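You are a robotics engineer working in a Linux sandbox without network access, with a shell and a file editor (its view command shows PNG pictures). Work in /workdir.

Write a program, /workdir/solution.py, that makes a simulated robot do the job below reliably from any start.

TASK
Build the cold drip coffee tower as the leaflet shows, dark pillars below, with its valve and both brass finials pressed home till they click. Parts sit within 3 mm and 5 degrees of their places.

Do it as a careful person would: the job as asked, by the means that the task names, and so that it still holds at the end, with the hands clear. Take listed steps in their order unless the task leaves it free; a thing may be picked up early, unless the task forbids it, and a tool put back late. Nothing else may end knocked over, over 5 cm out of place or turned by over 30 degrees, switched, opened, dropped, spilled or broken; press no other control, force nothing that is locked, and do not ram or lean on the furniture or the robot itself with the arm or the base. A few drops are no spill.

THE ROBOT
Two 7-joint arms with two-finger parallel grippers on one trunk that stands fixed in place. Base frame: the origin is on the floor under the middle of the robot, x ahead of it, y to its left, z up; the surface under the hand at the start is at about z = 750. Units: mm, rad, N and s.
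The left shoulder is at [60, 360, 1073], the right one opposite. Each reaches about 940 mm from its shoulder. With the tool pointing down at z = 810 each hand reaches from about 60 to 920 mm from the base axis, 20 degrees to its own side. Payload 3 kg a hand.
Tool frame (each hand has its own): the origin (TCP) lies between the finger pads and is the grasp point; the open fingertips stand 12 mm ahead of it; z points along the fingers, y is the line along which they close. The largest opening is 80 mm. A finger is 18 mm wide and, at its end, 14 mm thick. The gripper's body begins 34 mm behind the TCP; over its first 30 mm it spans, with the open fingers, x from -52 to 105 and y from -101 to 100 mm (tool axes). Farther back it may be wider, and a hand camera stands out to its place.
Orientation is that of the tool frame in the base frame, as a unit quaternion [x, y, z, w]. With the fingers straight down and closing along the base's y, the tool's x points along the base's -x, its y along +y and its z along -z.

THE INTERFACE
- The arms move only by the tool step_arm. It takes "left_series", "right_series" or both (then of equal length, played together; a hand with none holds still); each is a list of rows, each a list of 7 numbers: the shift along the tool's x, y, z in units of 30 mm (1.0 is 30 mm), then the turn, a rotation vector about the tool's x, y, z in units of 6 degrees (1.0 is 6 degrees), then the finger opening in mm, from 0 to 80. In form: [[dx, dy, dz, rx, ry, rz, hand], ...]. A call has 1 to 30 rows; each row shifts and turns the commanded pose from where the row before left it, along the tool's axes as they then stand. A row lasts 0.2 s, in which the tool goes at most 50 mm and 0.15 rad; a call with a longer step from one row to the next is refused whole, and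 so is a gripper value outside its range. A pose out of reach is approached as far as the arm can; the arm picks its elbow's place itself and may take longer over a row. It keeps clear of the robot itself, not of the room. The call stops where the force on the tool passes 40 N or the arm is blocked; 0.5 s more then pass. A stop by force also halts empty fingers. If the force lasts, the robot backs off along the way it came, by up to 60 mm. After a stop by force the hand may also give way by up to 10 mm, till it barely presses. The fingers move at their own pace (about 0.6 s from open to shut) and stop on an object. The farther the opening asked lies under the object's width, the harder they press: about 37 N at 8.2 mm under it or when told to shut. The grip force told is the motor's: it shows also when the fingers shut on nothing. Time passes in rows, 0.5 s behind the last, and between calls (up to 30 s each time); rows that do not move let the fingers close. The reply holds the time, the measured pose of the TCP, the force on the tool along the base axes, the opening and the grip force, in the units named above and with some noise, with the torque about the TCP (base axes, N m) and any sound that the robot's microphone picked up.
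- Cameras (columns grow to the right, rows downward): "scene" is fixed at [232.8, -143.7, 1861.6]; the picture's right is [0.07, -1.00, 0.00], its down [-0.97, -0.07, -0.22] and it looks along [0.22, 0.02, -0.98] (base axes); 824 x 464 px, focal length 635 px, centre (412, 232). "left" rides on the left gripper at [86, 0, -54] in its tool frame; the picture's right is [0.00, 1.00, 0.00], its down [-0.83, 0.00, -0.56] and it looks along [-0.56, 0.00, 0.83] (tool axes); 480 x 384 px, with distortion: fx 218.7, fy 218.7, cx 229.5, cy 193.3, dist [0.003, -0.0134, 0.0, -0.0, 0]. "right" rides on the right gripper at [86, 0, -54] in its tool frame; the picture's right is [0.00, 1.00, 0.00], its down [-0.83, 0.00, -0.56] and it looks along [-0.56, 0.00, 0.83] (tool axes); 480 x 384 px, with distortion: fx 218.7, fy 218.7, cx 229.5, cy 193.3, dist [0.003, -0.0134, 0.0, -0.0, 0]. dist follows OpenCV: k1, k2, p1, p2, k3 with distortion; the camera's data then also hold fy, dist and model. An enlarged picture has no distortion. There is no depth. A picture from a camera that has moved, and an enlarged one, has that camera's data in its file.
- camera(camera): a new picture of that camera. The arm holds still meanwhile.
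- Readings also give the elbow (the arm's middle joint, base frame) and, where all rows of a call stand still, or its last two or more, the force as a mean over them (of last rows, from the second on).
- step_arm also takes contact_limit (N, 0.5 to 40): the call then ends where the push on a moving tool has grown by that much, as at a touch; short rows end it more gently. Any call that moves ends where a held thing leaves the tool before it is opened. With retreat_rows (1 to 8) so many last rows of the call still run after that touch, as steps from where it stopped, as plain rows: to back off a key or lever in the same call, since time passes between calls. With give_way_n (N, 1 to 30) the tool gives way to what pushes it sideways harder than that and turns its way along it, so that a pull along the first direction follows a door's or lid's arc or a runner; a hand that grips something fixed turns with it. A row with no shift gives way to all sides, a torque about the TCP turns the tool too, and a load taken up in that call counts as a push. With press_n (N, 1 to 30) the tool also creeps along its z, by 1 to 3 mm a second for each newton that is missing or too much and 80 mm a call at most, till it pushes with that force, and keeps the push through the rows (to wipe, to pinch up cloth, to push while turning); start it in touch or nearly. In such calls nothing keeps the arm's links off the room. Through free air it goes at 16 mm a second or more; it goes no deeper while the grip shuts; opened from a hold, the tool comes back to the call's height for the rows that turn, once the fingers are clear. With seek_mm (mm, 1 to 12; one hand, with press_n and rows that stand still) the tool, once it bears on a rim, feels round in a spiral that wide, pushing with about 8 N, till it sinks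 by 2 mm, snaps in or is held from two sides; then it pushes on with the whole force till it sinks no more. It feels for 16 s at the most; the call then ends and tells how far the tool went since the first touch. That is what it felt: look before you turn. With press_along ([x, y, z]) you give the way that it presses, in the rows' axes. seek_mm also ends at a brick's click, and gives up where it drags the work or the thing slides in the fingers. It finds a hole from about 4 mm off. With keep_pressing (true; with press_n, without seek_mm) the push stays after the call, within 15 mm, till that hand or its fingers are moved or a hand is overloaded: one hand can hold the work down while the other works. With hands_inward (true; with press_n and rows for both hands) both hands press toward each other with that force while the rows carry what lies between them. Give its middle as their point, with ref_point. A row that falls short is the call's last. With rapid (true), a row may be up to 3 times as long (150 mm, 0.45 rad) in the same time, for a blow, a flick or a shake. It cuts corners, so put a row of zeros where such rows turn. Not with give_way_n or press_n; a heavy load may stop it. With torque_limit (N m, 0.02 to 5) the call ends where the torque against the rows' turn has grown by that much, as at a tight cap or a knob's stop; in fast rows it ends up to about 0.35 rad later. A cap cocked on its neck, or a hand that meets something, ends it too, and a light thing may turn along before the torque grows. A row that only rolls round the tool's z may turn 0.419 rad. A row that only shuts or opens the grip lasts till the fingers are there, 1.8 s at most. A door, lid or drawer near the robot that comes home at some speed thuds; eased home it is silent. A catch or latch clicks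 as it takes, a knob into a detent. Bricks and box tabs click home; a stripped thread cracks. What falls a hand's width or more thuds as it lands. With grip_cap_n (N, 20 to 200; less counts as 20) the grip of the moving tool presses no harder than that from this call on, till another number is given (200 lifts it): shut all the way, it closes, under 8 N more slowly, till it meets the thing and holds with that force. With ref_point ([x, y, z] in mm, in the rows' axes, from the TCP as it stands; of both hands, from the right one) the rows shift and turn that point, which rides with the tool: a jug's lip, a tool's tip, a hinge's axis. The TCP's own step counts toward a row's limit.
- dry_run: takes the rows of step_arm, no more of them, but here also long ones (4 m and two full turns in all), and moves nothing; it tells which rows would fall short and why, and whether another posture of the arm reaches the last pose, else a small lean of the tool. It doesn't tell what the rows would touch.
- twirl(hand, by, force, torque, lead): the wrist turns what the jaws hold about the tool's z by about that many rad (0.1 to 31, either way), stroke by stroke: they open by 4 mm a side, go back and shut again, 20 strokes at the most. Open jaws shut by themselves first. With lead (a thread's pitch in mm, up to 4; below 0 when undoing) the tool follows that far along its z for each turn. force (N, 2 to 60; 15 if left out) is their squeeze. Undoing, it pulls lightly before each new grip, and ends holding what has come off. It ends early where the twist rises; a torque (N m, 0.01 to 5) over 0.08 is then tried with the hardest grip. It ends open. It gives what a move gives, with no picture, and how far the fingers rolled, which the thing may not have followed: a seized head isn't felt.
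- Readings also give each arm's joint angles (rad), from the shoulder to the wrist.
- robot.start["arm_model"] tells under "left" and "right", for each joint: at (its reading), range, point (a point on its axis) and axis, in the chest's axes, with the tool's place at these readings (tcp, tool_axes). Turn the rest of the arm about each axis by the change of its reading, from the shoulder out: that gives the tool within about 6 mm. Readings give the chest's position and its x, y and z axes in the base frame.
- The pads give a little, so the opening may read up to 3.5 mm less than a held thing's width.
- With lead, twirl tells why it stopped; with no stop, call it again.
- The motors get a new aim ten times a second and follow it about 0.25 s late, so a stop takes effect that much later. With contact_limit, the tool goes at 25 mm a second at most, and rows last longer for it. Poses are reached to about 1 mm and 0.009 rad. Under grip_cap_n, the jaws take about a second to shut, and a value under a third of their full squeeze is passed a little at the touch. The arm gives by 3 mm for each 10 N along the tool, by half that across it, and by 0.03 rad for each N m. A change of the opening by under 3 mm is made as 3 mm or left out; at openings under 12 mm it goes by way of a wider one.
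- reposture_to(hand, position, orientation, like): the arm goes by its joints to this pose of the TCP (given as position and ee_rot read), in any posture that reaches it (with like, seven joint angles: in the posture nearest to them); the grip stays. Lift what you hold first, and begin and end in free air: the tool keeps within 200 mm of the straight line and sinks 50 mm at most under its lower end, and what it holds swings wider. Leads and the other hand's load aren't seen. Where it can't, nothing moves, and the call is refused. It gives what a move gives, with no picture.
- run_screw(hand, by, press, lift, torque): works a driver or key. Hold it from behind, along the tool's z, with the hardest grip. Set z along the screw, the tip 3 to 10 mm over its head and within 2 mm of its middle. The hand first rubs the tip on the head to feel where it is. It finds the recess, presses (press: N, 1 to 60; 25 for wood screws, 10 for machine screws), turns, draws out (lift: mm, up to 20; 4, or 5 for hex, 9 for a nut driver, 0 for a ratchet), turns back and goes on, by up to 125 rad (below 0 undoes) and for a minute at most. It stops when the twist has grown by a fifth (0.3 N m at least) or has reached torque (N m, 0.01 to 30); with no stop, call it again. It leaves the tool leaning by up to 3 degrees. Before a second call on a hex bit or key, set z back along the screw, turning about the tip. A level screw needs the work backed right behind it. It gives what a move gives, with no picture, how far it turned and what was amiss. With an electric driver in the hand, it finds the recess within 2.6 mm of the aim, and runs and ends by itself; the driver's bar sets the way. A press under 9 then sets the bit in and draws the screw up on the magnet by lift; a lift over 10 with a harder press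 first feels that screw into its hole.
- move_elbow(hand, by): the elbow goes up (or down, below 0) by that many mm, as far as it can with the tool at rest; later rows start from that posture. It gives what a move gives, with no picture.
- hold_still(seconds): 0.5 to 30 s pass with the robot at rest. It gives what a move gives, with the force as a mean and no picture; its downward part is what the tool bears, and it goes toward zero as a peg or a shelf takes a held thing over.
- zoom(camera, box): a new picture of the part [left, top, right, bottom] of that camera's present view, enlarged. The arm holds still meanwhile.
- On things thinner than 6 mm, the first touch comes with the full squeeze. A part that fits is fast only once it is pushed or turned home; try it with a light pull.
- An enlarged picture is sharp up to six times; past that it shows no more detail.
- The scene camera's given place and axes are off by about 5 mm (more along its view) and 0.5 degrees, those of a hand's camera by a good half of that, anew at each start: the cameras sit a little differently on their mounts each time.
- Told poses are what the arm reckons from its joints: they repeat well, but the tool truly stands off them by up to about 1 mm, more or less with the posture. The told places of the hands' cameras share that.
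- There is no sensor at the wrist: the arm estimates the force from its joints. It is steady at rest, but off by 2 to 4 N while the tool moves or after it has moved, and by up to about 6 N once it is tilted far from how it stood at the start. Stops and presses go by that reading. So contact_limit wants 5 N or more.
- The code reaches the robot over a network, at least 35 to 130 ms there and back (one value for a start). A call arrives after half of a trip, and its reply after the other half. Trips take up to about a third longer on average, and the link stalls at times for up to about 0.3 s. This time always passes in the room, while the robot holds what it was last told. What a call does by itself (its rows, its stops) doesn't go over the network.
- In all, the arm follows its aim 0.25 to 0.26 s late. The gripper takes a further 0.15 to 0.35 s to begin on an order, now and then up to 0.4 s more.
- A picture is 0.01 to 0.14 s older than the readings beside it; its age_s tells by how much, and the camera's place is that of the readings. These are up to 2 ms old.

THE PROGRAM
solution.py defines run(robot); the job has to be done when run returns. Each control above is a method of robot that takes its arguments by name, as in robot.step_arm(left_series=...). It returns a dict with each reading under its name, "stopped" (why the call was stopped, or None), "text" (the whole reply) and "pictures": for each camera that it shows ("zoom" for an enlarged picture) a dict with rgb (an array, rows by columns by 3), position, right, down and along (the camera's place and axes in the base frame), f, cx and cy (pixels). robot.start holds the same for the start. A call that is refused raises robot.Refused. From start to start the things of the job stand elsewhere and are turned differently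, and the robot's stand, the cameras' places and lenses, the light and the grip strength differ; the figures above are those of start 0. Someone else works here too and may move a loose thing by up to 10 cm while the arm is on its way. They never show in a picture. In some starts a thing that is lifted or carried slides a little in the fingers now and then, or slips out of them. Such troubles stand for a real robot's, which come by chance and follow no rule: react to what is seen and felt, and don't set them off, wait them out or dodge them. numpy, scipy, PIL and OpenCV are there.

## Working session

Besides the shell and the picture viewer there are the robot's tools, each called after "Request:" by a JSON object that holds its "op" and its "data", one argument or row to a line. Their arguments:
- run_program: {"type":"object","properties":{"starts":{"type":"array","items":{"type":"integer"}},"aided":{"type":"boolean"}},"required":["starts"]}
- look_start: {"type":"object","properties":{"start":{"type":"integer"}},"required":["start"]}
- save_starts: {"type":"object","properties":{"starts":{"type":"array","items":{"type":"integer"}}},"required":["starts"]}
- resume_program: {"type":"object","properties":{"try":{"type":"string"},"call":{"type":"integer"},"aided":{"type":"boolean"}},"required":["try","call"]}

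Start 0 reads:
t: 0.0
left_position: [473.1, 214.9, 1079.8]
left_ee_rot: [0.0, 1.0, 0.0, 0.0]
left_force: [0.0, 0.0, 0.0]
left_ft_torque: [0.0, 0.0, 0.0]
left_width: 80.0
left_grasp_force: 0.0
left_joint angles: [0.182, -0.34, 0.145, 2.407, 0.056, 1.073, 0.291]
left_elbow: [29.9, 352.9, 1398.0]
right_position: [540.8, -283.0, 1080.7]
right_ee_rot: [0.0, 1.0, 0.0, 0.0]
right_force: [0.0, 0.0, 0.0]
right_ft_torque: [0.0, 0.0, 0.0]
right_width: 80.0
right_grasp_force: 0.1
right_joint angles: [0.072, -0.187, 0.084, 2.255, 0.017, 1.073, 0.145]
right_elbow: [81.0, -351.8, 1399.0]
chest position: [-0.2, -0.0, 1073.0]
chest axes: [[1.0, -0.0002, 0.0], [0.0002, 1.0, 0.0], [0.0, 0.0, 1.0]]
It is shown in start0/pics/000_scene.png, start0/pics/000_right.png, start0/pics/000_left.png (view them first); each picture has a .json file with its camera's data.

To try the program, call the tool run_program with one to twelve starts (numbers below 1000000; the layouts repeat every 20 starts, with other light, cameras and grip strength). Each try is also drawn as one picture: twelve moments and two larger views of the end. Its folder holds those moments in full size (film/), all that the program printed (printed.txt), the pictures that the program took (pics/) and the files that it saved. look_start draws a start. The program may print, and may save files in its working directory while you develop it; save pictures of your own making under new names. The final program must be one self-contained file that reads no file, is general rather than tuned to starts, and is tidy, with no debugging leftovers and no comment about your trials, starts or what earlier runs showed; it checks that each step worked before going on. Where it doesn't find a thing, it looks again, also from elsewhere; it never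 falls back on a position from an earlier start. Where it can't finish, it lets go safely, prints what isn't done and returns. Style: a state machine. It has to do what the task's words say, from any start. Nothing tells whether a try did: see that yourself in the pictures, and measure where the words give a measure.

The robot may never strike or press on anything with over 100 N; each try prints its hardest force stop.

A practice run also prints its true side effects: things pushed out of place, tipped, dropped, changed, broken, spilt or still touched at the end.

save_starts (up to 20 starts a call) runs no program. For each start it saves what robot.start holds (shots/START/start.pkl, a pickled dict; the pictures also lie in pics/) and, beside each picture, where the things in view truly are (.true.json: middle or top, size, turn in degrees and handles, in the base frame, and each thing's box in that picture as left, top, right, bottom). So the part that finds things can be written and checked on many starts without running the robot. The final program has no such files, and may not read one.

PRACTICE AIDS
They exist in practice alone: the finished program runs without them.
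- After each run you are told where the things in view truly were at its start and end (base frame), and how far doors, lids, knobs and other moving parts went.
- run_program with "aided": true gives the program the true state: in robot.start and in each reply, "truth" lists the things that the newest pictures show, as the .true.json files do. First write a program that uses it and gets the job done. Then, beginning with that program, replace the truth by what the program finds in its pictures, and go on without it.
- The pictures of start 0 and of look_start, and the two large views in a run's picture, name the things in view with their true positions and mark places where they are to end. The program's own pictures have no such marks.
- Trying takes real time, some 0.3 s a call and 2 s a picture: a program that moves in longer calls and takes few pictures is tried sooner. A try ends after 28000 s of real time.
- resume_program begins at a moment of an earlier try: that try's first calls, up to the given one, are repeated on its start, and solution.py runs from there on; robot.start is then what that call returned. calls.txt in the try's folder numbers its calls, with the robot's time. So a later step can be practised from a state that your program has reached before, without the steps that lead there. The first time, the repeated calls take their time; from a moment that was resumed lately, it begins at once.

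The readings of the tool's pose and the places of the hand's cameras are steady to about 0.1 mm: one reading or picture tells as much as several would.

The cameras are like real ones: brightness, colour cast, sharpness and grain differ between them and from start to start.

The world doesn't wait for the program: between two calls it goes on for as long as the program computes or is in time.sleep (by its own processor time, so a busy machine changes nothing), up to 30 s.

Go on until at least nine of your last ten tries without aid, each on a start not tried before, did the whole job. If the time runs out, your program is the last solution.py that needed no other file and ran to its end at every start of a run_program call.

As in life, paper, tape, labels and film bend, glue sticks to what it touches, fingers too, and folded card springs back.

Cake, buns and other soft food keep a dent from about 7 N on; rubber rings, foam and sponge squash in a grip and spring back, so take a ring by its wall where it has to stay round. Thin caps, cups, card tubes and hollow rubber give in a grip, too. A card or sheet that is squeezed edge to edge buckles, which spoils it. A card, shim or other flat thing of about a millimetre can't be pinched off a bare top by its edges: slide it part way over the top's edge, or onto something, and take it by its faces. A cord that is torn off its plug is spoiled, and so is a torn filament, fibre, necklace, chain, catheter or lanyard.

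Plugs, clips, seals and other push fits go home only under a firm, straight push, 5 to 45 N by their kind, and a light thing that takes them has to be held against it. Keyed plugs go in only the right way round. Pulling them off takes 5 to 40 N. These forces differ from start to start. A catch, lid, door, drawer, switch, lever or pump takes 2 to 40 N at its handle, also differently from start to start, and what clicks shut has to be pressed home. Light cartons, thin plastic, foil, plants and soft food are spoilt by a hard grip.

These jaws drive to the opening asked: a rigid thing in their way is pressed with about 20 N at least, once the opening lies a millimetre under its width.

```bash
cd /workdir; ls -laR . | head -50; cat start0/pics/*.json; nproc; free -g
```

```text
.:
total 16
drwxr-xr-x  4 agent agent 4096 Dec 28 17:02 .
drwxr-xr-x 22 root  root  4096 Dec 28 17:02 ..
drwxr-xr-x  2 agent agent 4096 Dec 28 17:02 pics
drwxr-xr-x  3 agent agent 4096 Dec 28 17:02 start0

./pics:
total 8
drwxr-xr-x 2 agent agent 4096 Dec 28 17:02 .
drwxr-xr-x 4 agent agent 4096 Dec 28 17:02 ..

./start0:
total 12
drwxr-xr-x 3 agent agent 4096 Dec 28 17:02 .
drwxr-xr-x 4 agent agent 4096 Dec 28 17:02 ..
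drwxr-xr-x 2 agent agent 4096 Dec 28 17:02 pics

./start0/pics:
total 1064
drwxr-xr-x 2 agent agent   4096 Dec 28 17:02 .
drwxr-xr-x 3 agent agent   4096 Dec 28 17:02 ..
-rw-r--r-- 1 agent agent    267 Jan  1  1970 000_left.json
-rw-r--r-- 1 agent agent 274188 Jan  1  1970 000_left.png
-rw-r--r-- 1 agent agent    266 Jan  1  1970 000_right.json
-rw-r--r-- 1 agent agent 293204 Jan  1  1970 000_right.png
-rw-r--r-- 1 agent agent    197 Jan  1  1970 000_scene.json
-rw-r--r-- 1 agent agent 496097 Jan  1  1970 000_scene.png
{"position": [387.3, 215.2, 1135.1], "right": [-0.0015, 1.0, -0.0012], "down": [0.8276, 0.0019, 0.5614], "along": [0.5614, -0.0002, -0.8276], "f": 218.7, "cx": 229.5, "cy": 193.3, "fy": 218.7, "dist": [0.003, -0.0134, 0.0, -0.0, 0], "model": "radial", "age_s": 0.097}{"position": [454.9, -283.6, 1135.1], "right": [-0.0018, 1.0, -0.0008], "down": [0.8278, 0.0019, 0.561], "along": [0.5611, 0.0004, -0.8278], "f": 218.7, "cx": 229.5, "cy": 193.3, "fy": 218.7, "dist": [0.003, -0.0134, 0.0, -0.0, 0], "model": "radial", "age_s": 0.078}{"position": [232.8, -143.7, 1861.6], "right": [0.0711, -0.9975, 0.0], "down": [-0.9737, -0.0694, -0.2171], "along": [0.2165, 0.0154, -0.9762], "f": 635.1, "cx": 412.0, "cy": 232.0, "age_s": 0.084}2
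               total        used        free      shared  buff/cache   available
Mem:               3           0           3           0           0           3
Swap:              0           0           0
```

View /workdir/start0/pics/000_scene.png

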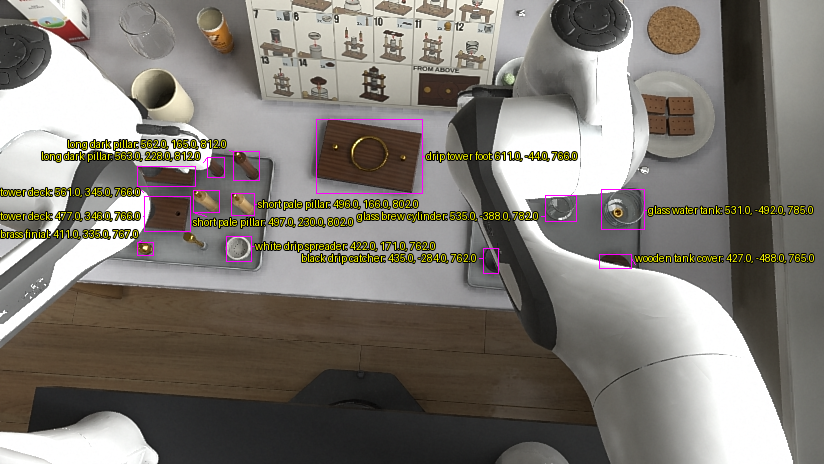

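View /workdir/start0/pics/000_right.png

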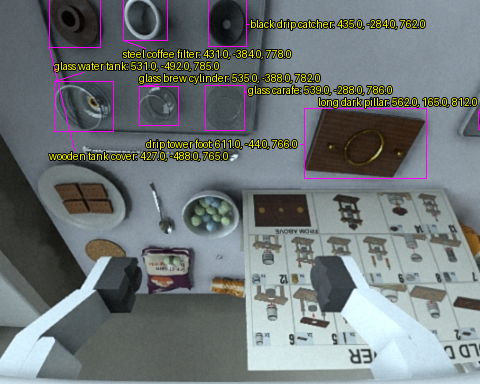

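View /workdir/start0/pics/000_left.png

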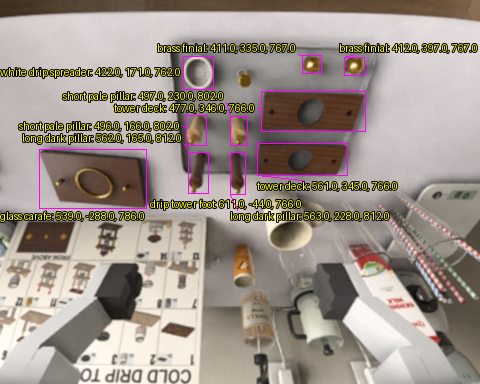

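Request:
{"op": "save_starts", "data": {
  "starts": [0,1,2,3,4,5,6,7,8,9,10,11,12,13,14,15,16,17,18,19]
}}

```text
shots/0: start.pkl, pics/000_scene.true.json, pics/000_right.true.json, pics/000_left.true.json
shots/1: start.pkl, pics/000_scene.true.json, pics/000_right.true.json, pics/000_left.true.json
shots/2: start.pkl, pics/000_scene.true.json, pics/000_right.true.json, pics/000_left.true.json
shots/3: start.pkl, pics/000_scene.true.json, pics/000_right.true.json, pics/000_left.true.json
shots/4: start.pkl, pics/000_scene.true.json, pics/000_right.true.json, pics/000_left.true.json
shots/5: start.pkl, pics/000_scene.true.json, pics/000_right.true.json, pics/000_left.true.json
shots/6: start.pkl, pics/000_scene.true.json, pics/000_right.true.json, pics/000_left.true.json
shots/7: start.pkl, pics/000_scene.true.json, pics/000_right.true.json, pics/000_left.true.json
shots/8: start.pkl, pics/000_scene.true.json, pics/000_right.true.json, pics/000_left.true.json
shots/9: start.pkl, pics/000_scene.true.json, pics/000_right.true.json, pics/000_left.true.json
shots/10: start.pkl, pics/000_scene.true.json, pics/000_right.true.json, pics/000_left.true.json
shots/11: start.pkl, pics/000_scene.true.json, pics/000_right.true.json, pics/000_left.true.json
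shots/12: start.pkl, pics/000_scene.true.json, pics/000_right.true.json, pics/000_left.true.json
shots/13: start.pkl, pics/000_scene.true.json, pics/000_right.true.json, pics/000_left.true.json
shots/14: start.pkl, pics/000_scene.true.json, pics/000_right.true.json, pics/000_left.true.json
shots/15: start.pkl, pics/000_scene.true.json, pics/000_right.true.json, pics/000_left.true.json
shots/16: start.pkl, pics/000_scene.true.json, pics/000_right.true.json, pics/000_left.true.json
shots/17: start.pkl, pics/000_scene.true.json, pics/000_right.true.json, pics/000_left.true.json
shots/18: start.pkl, pics/000_scene.true.json, pics/000_right.true.json, pics/000_left.true.json
shots/19: start.pkl, pics/000_scene.true.json, pics/000_right.true.json, pics/000_left.true.json
```

Request:
{"op": "look_start", "data": {
  "start": 1
}}

```text
t: 0.0
left_position: [540.7, 182.2, 1084.2]
left_ee_rot: [0.0, 1.0, 0.0, 0.0]
left_force: [0.0, 0.0, 0.0]
left_ft_torque: [0.0, 0.0, 0.0]
left_width: 80.0
left_grasp_force: 0.2
left_joint angles: [0.26, -0.115, 0.091, 2.168, 0.012, 1.087, 0.346]
left_elbow: [101.9, 341.0, 1396.1]
right_position: [539.7, -272.3, 1024.6]
right_ee_rot: [0.0, 1.0, 0.0, 0.0]
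right_force: [0.0, 0.0, 0.0]
right_ft_torque: [0.0, 0.0, 0.0]
right_width: 80.0
right_grasp_force: 0.1
right_joint angles: [0.105, -0.122, 0.075, 2.339, 0.012, 0.925, 0.173]
right_elbow: [102.0, -349.1, 1397.1]
chest position: [-0.2, 0.0, 1073.0]
chest axes: [[1.0, -0.0002, 0.0], [0.0002, 1.0, 0.0], [0.0, 0.0, 1.0]]
pictures: runs/002_start1/pics/000_scene.png, runs/002_start1/pics/000_right.png, runs/002_start1/pics/000_left.png
```

```bash
cd /workdir; cat shots/0/pics/000_scene.true.json; echo; cat shots/0/pics/000_left.true.json; echo; cat shots/0/pics/000_right.true.json; python3 -c "
import pickle
d=pickle.load(open('shots/0/start.pkl','rb'))
for k,v in d.items():
    if k!='pictures': print(k,v)
print({k:{a:(b if a!='rgb' else b.shape) for a,b in v.items()} for k,v in d['pictures'].items()})
"; python3 -V; pip list 2>/dev/null; which gcc g++ cc
```

```text
{"time_s": 0.0, "things": [{"name": "drip tower foot", "centre": [611.0, -44.0, 766.0], "size": [176.0, 112.0, 32.0], "yaw": -96.0, "tilt": 0, "foot_top_z": [750.0, 782.0], "box": [316, 119, 422, 193]}, {"name": "tower deck", "centre": [561.0, 345.0, 766.0], "size": [152.0, 57.0, 10.0], "yaw": -91.0, "tilt": 0, "foot_top_z": [761.0, 771.0], "box": [137, 166, 195, 186]}, {"name": "tower deck", "centre": [477.0, 346.0, 766.0], "size": [152.0, 57.0, 10.0], "yaw": -91.0, "tilt": 0, "foot_top_z": [761.0, 771.0], "box": [144, 196, 190, 231]}, {"name": "long dark pillar", "centre": [563.0, 228.0, 812.0], "size": [22.0, 22.0, 116.0], "yaw": -91.0, "tilt": 0, "foot_top_z": [754.0, 870.0], "box": [207, 157, 224, 177]}, {"name": "long dark pillar", "centre": [562.0, 165.0, 812.0], "size": [22.0, 22.0, 116.0], "yaw": -91.0, "tilt": 0, "foot_top_z": [754.0, 870.0], "box": [233, 151, 259, 180]}, {"name": "short pale pillar",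 "centre": [497.0, 230.0, 802.0], "size": [22.0, 22.0, 96.0], "yaw": -91.0, "tilt": 0, "foot_top_z": [754.0, 850.0], "box": [193, 190, 219, 212]}, {"name": "short pale pillar", "centre": [496.0, 166.0, 802.0], "size": [22.0, 22.0, 96.0], "yaw": -91.0, "tilt": 0, "foot_top_z": [754.0, 850.0], "box": [231, 193, 254, 215]}, {"name": "white drip spreader", "centre": [422.0, 171.0, 762.0], "size": [42.0, 42.0, 16.0], "yaw": -91.0, "tilt": 0, "foot_top_z": [754.0, 770.0], "box": [226, 236, 251, 261]}, {"name": "glass carafe", "centre": [539.0, -288.0, 786.0], "size": [58.0, 58.0, 64.0], "yaw": -92.0, "tilt": 0, "foot_top_z": [754.0, 818.0]}, {"name": "black drip catcher", "centre": [435.0, -284.0, 762.0], "size": [50.0, 50.0, 16.0], "yaw": -92.0, "tilt": 0, "foot_top_z": [754.0, 770.0], "box": [483, 248, 498, 273]}, {"name": "glass brew cylinder", "centre": [535.0, -388.0, 782.0], "size": [50.0, 50.0, 56.0], "yaw": -92.0, "tilt": 0, "foot_top_z": [754.0, 810.0], "box": [545, 195, 576, 221]}, {"name": "steel coffee filter", "centre": [431.0, -384.0, 778.0], "size": [42.0, 42.0, 49.0], "yaw": -92.0, "tilt": 0, "foot_top_z": [754.0, 803.0]}, {"name": "glass water tank", "centre": [531.0, -492.0, 785.0], "size": [62.0, 62.0, 62.0], "yaw": -92.0, "tilt": 0, "foot_top_z": [754.0, 816.0], "box": [601, 189, 644, 229]}, {"name": "wooden tank cover", "centre": [427.0, -488.0, 765.0], "size": [62.0, 62.0, 23.0], "yaw": -92.0, "tilt": 0, "foot_top_z": [754.0, 777.0], "box": [599, 254, 631, 268]}, {"name": "brass finial", "centre": [412.0, 397.0, 767.0], "size": [21.0, 21.0, 27.0], "yaw": -91.0, "tilt": 0, "foot_top_z": [754.0, 781.0]}, {"name": "brass finial", "centre": [411.0, 335.0, 767.0], "size": [21.0, 21.0, 27.0], "yaw": -91.0, "tilt": 0, "foot_top_z": [754.0, 781.0], "box": [137, 242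, 153, 255]}]}
{"time_s": 0.0, "things": [{"name": "drip tower foot", "centre": [611.0, -44.0, 766.0], "size": [176.0, 112.0, 32.0], "yaw": -96.0, "tilt": 0, "foot_top_z": [750.0, 782.0], "box": [39, 149, 146, 208]}, {"name": "tower deck", "centre": [561.0, 345.0, 766.0], "size": [152.0, 57.0, 10.0], "yaw": -91.0, "tilt": 0, "foot_top_z": [761.0, 771.0], "box": [257, 143, 347, 175]}, {"name": "tower deck", "centre": [477.0, 346.0, 766.0], "size": [152.0, 57.0, 10.0], "yaw": -91.0, "tilt": 0, "foot_top_z": [761.0, 771.0], "box": [261, 91, 365, 131]}, {"name": "long dark pillar", "centre": [563.0, 228.0, 812.0], "size": [22.0, 22.0, 116.0], "yaw": -91.0, "tilt": 0, "foot_top_z": [754.0, 870.0], "box": [230, 152, 245, 194]}, {"name": "long dark pillar", "centre": [562.0, 165.0, 812.0], "size": [22.0, 22.0, 116.0], "yaw": -91.0, "tilt": 0, "foot_top_z": [754.0, 870.0], "box": [188, 152, 208, 193]}, {"name": "short pale pillar", "centre": [497.0, 230.0, 802.0], "size": [22.0, 22.0, 96.0], "yaw": -91.0, "tilt": 0, "foot_top_z": [754.0, 850.0], "box": [230, 116, 247, 145]}, {"name": "short pale pillar", "centre": [496.0, 166.0, 802.0], "size": [22.0, 22.0, 96.0], "yaw": -91.0, "tilt": 0, "foot_top_z": [754.0, 850.0], "box": [186, 115, 206, 145]}, {"name": "white drip spreader", "centre": [422.0, 171.0, 762.0], "size": [42.0, 42.0, 16.0], "yaw": -91.0, "tilt": 0, "foot_top_z": [754.0, 770.0], "box": [183, 56, 213, 89]}, {"name": "glass carafe", "centre": [539.0, -288.0, 786.0], "size": [58.0, 58.0, 64.0], "yaw": -92.0, "tilt": 0, "foot_top_z": [754.0, 818.0], "box": [-34, 142, -25, 163]}, {"name": "black drip catcher", "centre": [435.0, -284.0, 762.0], "size": [50.0, 50.0, 16.0], "yaw": -92.0, "tilt": 0, "foot_top_z": [754.0, 770.0]}, {"name": "glass brew cylinder", "centre": [535.0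, -388.0, 782.0], "size": [50.0, 50.0, 56.0], "yaw": -92.0, "tilt": 0, "foot_top_z": [754.0, 810.0]}, {"name": "steel coffee filter", "centre": [431.0, -384.0, 778.0], "size": [42.0, 42.0, 49.0], "yaw": -92.0, "tilt": 0, "foot_top_z": [754.0, 803.0]}, {"name": "glass water tank", "centre": [531.0, -492.0, 785.0], "size": [62.0, 62.0, 62.0], "yaw": -92.0, "tilt": 0, "foot_top_z": [754.0, 816.0]}, {"name": "wooden tank cover", "centre": [427.0, -488.0, 765.0], "size": [62.0, 62.0, 23.0], "yaw": -92.0, "tilt": 0, "foot_top_z": [754.0, 777.0]}, {"name": "brass finial", "centre": [412.0, 397.0, 767.0], "size": [21.0, 21.0, 27.0], "yaw": -91.0, "tilt": 0, "foot_top_z": [754.0, 781.0], "box": [344, 57, 364, 75]}, {"name": "brass finial", "centre": [411.0, 335.0, 767.0], "size": [21.0, 21.0, 27.0], "yaw": -91.0, "tilt": 0, "foot_top_z": [754.0, 781.0], "box": [302, 55, 321, 73]}]}
{"time_s": 0.0, "things": [{"name": "drip tower foot", "centre": [611.0, -44.0, 766.0], "size": [176.0, 112.0, 32.0], "yaw": -96.0, "tilt": 0, "foot_top_z": [750.0, 782.0], "box": [304, 108, 426, 178]}, {"name": "tower deck", "centre": [561.0, 345.0, 766.0], "size": [152.0, 57.0, 10.0], "yaw": -91.0, "tilt": 0, "foot_top_z": [761.0, 771.0]}, {"name": "tower deck", "centre": [477.0, 346.0, 766.0], "size": [152.0, 57.0, 10.0], "yaw": -91.0, "tilt": 0, "foot_top_z": [761.0, 771.0]}, {"name": "long dark pillar", "centre": [563.0, 228.0, 812.0], "size": [22.0, 22.0, 116.0], "yaw": -91.0, "tilt": 0, "foot_top_z": [754.0, 870.0]}, {"name": "long dark pillar", "centre": [562.0, 165.0, 812.0], "size": [22.0, 22.0, 116.0], "yaw": -91.0, "tilt": 0, "foot_top_z": [754.0, 870.0], "box": [478, 112, 492, 129]}, {"name": "short pale pillar", "centre": [497.0, 230.0, 802.0], "size": [22.0, 22.0, 96.0], "yaw": -91.0, "tilt":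 0, "foot_top_z": [754.0, 850.0]}, {"name": "short pale pillar", "centre": [496.0, 166.0, 802.0], "size": [22.0, 22.0, 96.0], "yaw": -91.0, "tilt": 0, "foot_top_z": [754.0, 850.0]}, {"name": "white drip spreader", "centre": [422.0, 171.0, 762.0], "size": [42.0, 42.0, 16.0], "yaw": -91.0, "tilt": 0, "foot_top_z": [754.0, 770.0]}, {"name": "glass carafe", "centre": [539.0, -288.0, 786.0], "size": [58.0, 58.0, 64.0], "yaw": -92.0, "tilt": 0, "foot_top_z": [754.0, 818.0], "box": [205, 85, 244, 130]}, {"name": "black drip catcher", "centre": [435.0, -284.0, 762.0], "size": [50.0, 50.0, 16.0], "yaw": -92.0, "tilt": 0, "foot_top_z": [754.0, 770.0], "box": [208, -1, 246, 46]}, {"name": "glass brew cylinder", "centre": [535.0, -388.0, 782.0], "size": [50.0, 50.0, 56.0], "yaw": -92.0, "tilt": 0, "foot_top_z": [754.0, 810.0], "box": [139, 86, 178, 125]}, {"name": "steel coffee filter", "centre": [431.0, -384.0, 778.0], "size": [42.0, 42.0, 49.0], "yaw": -92.0, "tilt": 0, "foot_top_z": [754.0, 803.0], "box": [123, -5, 167, 40]}, {"name": "glass water tank", "centre": [531.0, -492.0, 785.0], "size": [62.0, 62.0, 62.0], "yaw": -92.0, "tilt": 0, "foot_top_z": [754.0, 816.0], "box": [54, 81, 113, 131]}, {"name": "wooden tank cover", "centre": [427.0, -488.0, 765.0], "size": [62.0, 62.0, 23.0], "yaw": -92.0, "tilt": 0, "foot_top_z": [754.0, 777.0], "box": [49, -12, 100, 47]}, {"name": "brass finial", "centre": [412.0, 397.0, 767.0], "size": [21.0, 21.0, 27.0], "yaw": -91.0, "tilt": 0, "foot_top_z": [754.0, 781.0]}, {"name": "brass finial", "centre": [411.0, 335.0, 767.0], "size": [21.0, 21.0, 27.0], "yaw": -91.0, "tilt": 0, "foot_top_z": [754.0, 781.0]}]}stopped None
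text t: 0.0
left_position: [473.1, 214.9, 1079.8]
left_ee_rot: [0.0, 1.0, 0.0, 0.0]
left_force: [0.0, 0.0, 0.0]
left_ft_torque: [0.0, 0.0, 0.0]
left_width: 80.0
left_grasp_force: 0.0
left_joint angles: [0.182, -0.34, 0.145, 2.407, 0.056, 1.073, 0.291]
left_elbow: [29.9, 352.9, 1398.0]
right_position: [540.8, -283.0, 1080.7]
right_ee_rot: [0.0, 1.0, 0.0, 0.0]
right_force: [0.0, 0.0, 0.0]
right_ft_torque: [0.0, 0.0, 0.0]
right_width: 80.0
right_grasp_force: 0.1
right_joint angles: [0.072, -0.187, 0.084, 2.255, 0.017, 1.073, 0.145]
right_elbow: [81.0, -351.8, 1399.0]
chest position: [-0.2, -0.0, 1073.0]
chest axes: [[1.0, -0.0002, 0.0], [0.0002, 1.0, 0.0], [0.0, 0.0, 1.0]]
t 0.0
left_position [473.1, 214.9, 1079.8]
left_ee_rot [0.0, 1.0, 0.0, 0.0]
left_force [0.0, 0.0, 0.0]
left_ft_torque [0.0, 0.0, 0.0]
left_width 80.0
left_grasp_force 0.0
left_joint angles [0.182, -0.34, 0.145, 2.407, 0.056, 1.073, 0.291]
left_elbow [29.9, 352.9, 1398.0]
right_position [540.8, -283.0, 1080.7]
right_ee_rot [0.0, 1.0, 0.0, 0.0]
right_force [0.0, 0.0, 0.0]
right_ft_torque [0.0, 0.0, 0.0]
right_width 80.0
right_grasp_force 0.1
right_joint angles [0.072, -0.187, 0.084, 2.255, 0.017, 1.073, 0.145]
right_elbow [81.0, -351.8, 1399.0]
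chest position [-0.2, -0.0, 1073.0]
chest axes [[1.0, -0.0002, 0.0], [0.0002, 1.0, 0.0], [0.0, 0.0, 1.0]]
arm_model {'left': {'at': [0.18169, -0.34121, 0.14539, 2.40751, 0.05603, 1.07303, 0.29147], 'range': [[-2.86234, 2.86234], [-1.72788, 1.72788], [-2.86234, 2.86234], [0.10472, 3.03687], [-2.86234, 2.86234], [-0.57596, 3.12414], [-3.64774, 2.07694]], 'point': [[60.0, 360.0, 0.0], [60.0, 360.0, 0.0], [-44.0, 379.1, 297.8], [29.5, 353.4, 325.1], [388.9, 240.5, 214.0], [388.9, 240.5, 214.0], [473.1, 215.1, 106.9]], 'axis': [[0.0, 0.0, -1.0], [0.1807, 0.9835, 0.0], [0.3291, -0.0605, -0.9424], [0.3131, 0.9485, 0.0485], [-0.8411, 0.2532, 0.4779], [0.2879, 0.9577, -0.0007], [0.0006, 0.0006, 1.0]], 'slides': [False, False, False, False, False, False, False], 'tcp': [473.0, 215.0, 6.9], 'tool_axes': [[-1.0, 0.0005, 0.0006], [0.0005, 1.0, -0.0006], [-0.0006, -0.0006, -1.0]]}, 'right': {'at': [0.07138, -0.1871, 0.08343, 2.25531, 0.01745, 1.07355, 0.14521], 'range': [[-2.86234, 2.86234], [-1.72788, 1.72788], [-2.86234, 2.86234], [0.10472, 3.03687], [-2.86234, 2.86234], [-0.57596, 3.12414], [-3.64774, 2.07694]], 'point': [[60.0, -360.0, 0.0], [60.0, -360.0, 0.0], [1.4, -364.2, 310.5], [81.5, -351.6, 325.8], [454.1, -295.7, 214.8], [454.1, -295.7, 214.8], [541.1, -283.0, 107.7]], 'axis': [[0.0, 0.0, 1.0], [-0.0714, 0.9974, 0.0], [-0.1855, -0.0133, 0.9826], [-0.1528, 0.9881, -0.0155], [0.8693, 0.127, -0.4777], [-0.1446, 0.9895, -0.0002], [-0.0008, -0.0003, -1.0]], 'slides': [False, False, False, False, False, False, False], 'tcp': [541.0, -283.0, 7.7], 'tool_axes': [[-1.0, 0.0001, 0.0008], [0.0001, 1.0, -0.0003], [-0.0008, -0.0003, -1.0]]}}
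{'scene': {'position': array([ 232.8, -143.7, 1861.6]), 'right': array([ 0.0711, -0.9975,  0.    ]), 'down': array([-0.9737, -0.0694, -0.2171]), 'along': array([ 0.2165,  0.0154, -0.9762]), 'f': 635.1, 'cx': 412.0, 'cy': 232.0, 'age_s': 0.084, 'rgb': (464, 824, 3)}, 'right': {'position': array([ 454.9, -283.6, 1135.1]), 'right': array([-1.8e-03,  1.0e+00, -8.0e-04]), 'down': array([0.8278, 0.0019, 0.561 ]), 'along': array([ 5.611e-01,  4.000e-04, -8.278e-01]), 'f': 218.7, 'cx': 229.5, 'cy': 193.3, 'fy': 218.7, 'dist': array([ 0.003 , -0.0134,  0.    , -0.    ,  0.    ]), 'model': 'radial', 'age_s': 0.078, 'rgb': (384, 480, 3)}, 'left': {'position': array([ 387.3,  215.2, 1135.1]), 'right': array([-0.0015,  1.    , -0.0012]), 'down': array([0.8276, 0.0019, 0.5614]), 'along': array([ 5.614e-01, -2.000e-04, -8.276e-01]), 'f': 218.7, 'cx': 229.5, 'cy': 193.3, 'fy': 218.7, 'dist': array([ 0.003 , -0.0134,  0.    , -0.    ,  0.    ]), 'model': 'radial', 'age_s': 0.097, 'rgb': (384, 480, 3)}}
Python 3.13.15which: no gcc in (/usr/local/sbin:/usr/local/bin:/usr/sbin:/usr/bin:/sbin:/bin)
which: no g++ in (/usr/local/sbin:/usr/local/bin:/usr/sbin:/usr/bin:/sbin:/bin)
which: no cc in (/usr/local/sbin:/usr/local/bin:/usr/sbin:/usr/bin:/sbin:/bin)
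```

```bash
cd /workdir; mkdir -p v; python3 -c "
from PIL import Image
for k in range(2):
  W=Image.new('RGB',(824*2,464*5))
  for i in range(10):
    W.paste(Image.open(f'shots/{k*10+i}/pics/000_scene.png'),((i%2)*824,(i//2)*464))
  W.save(f'v/sc{k}.png')
"
```

```text
(no output)
```

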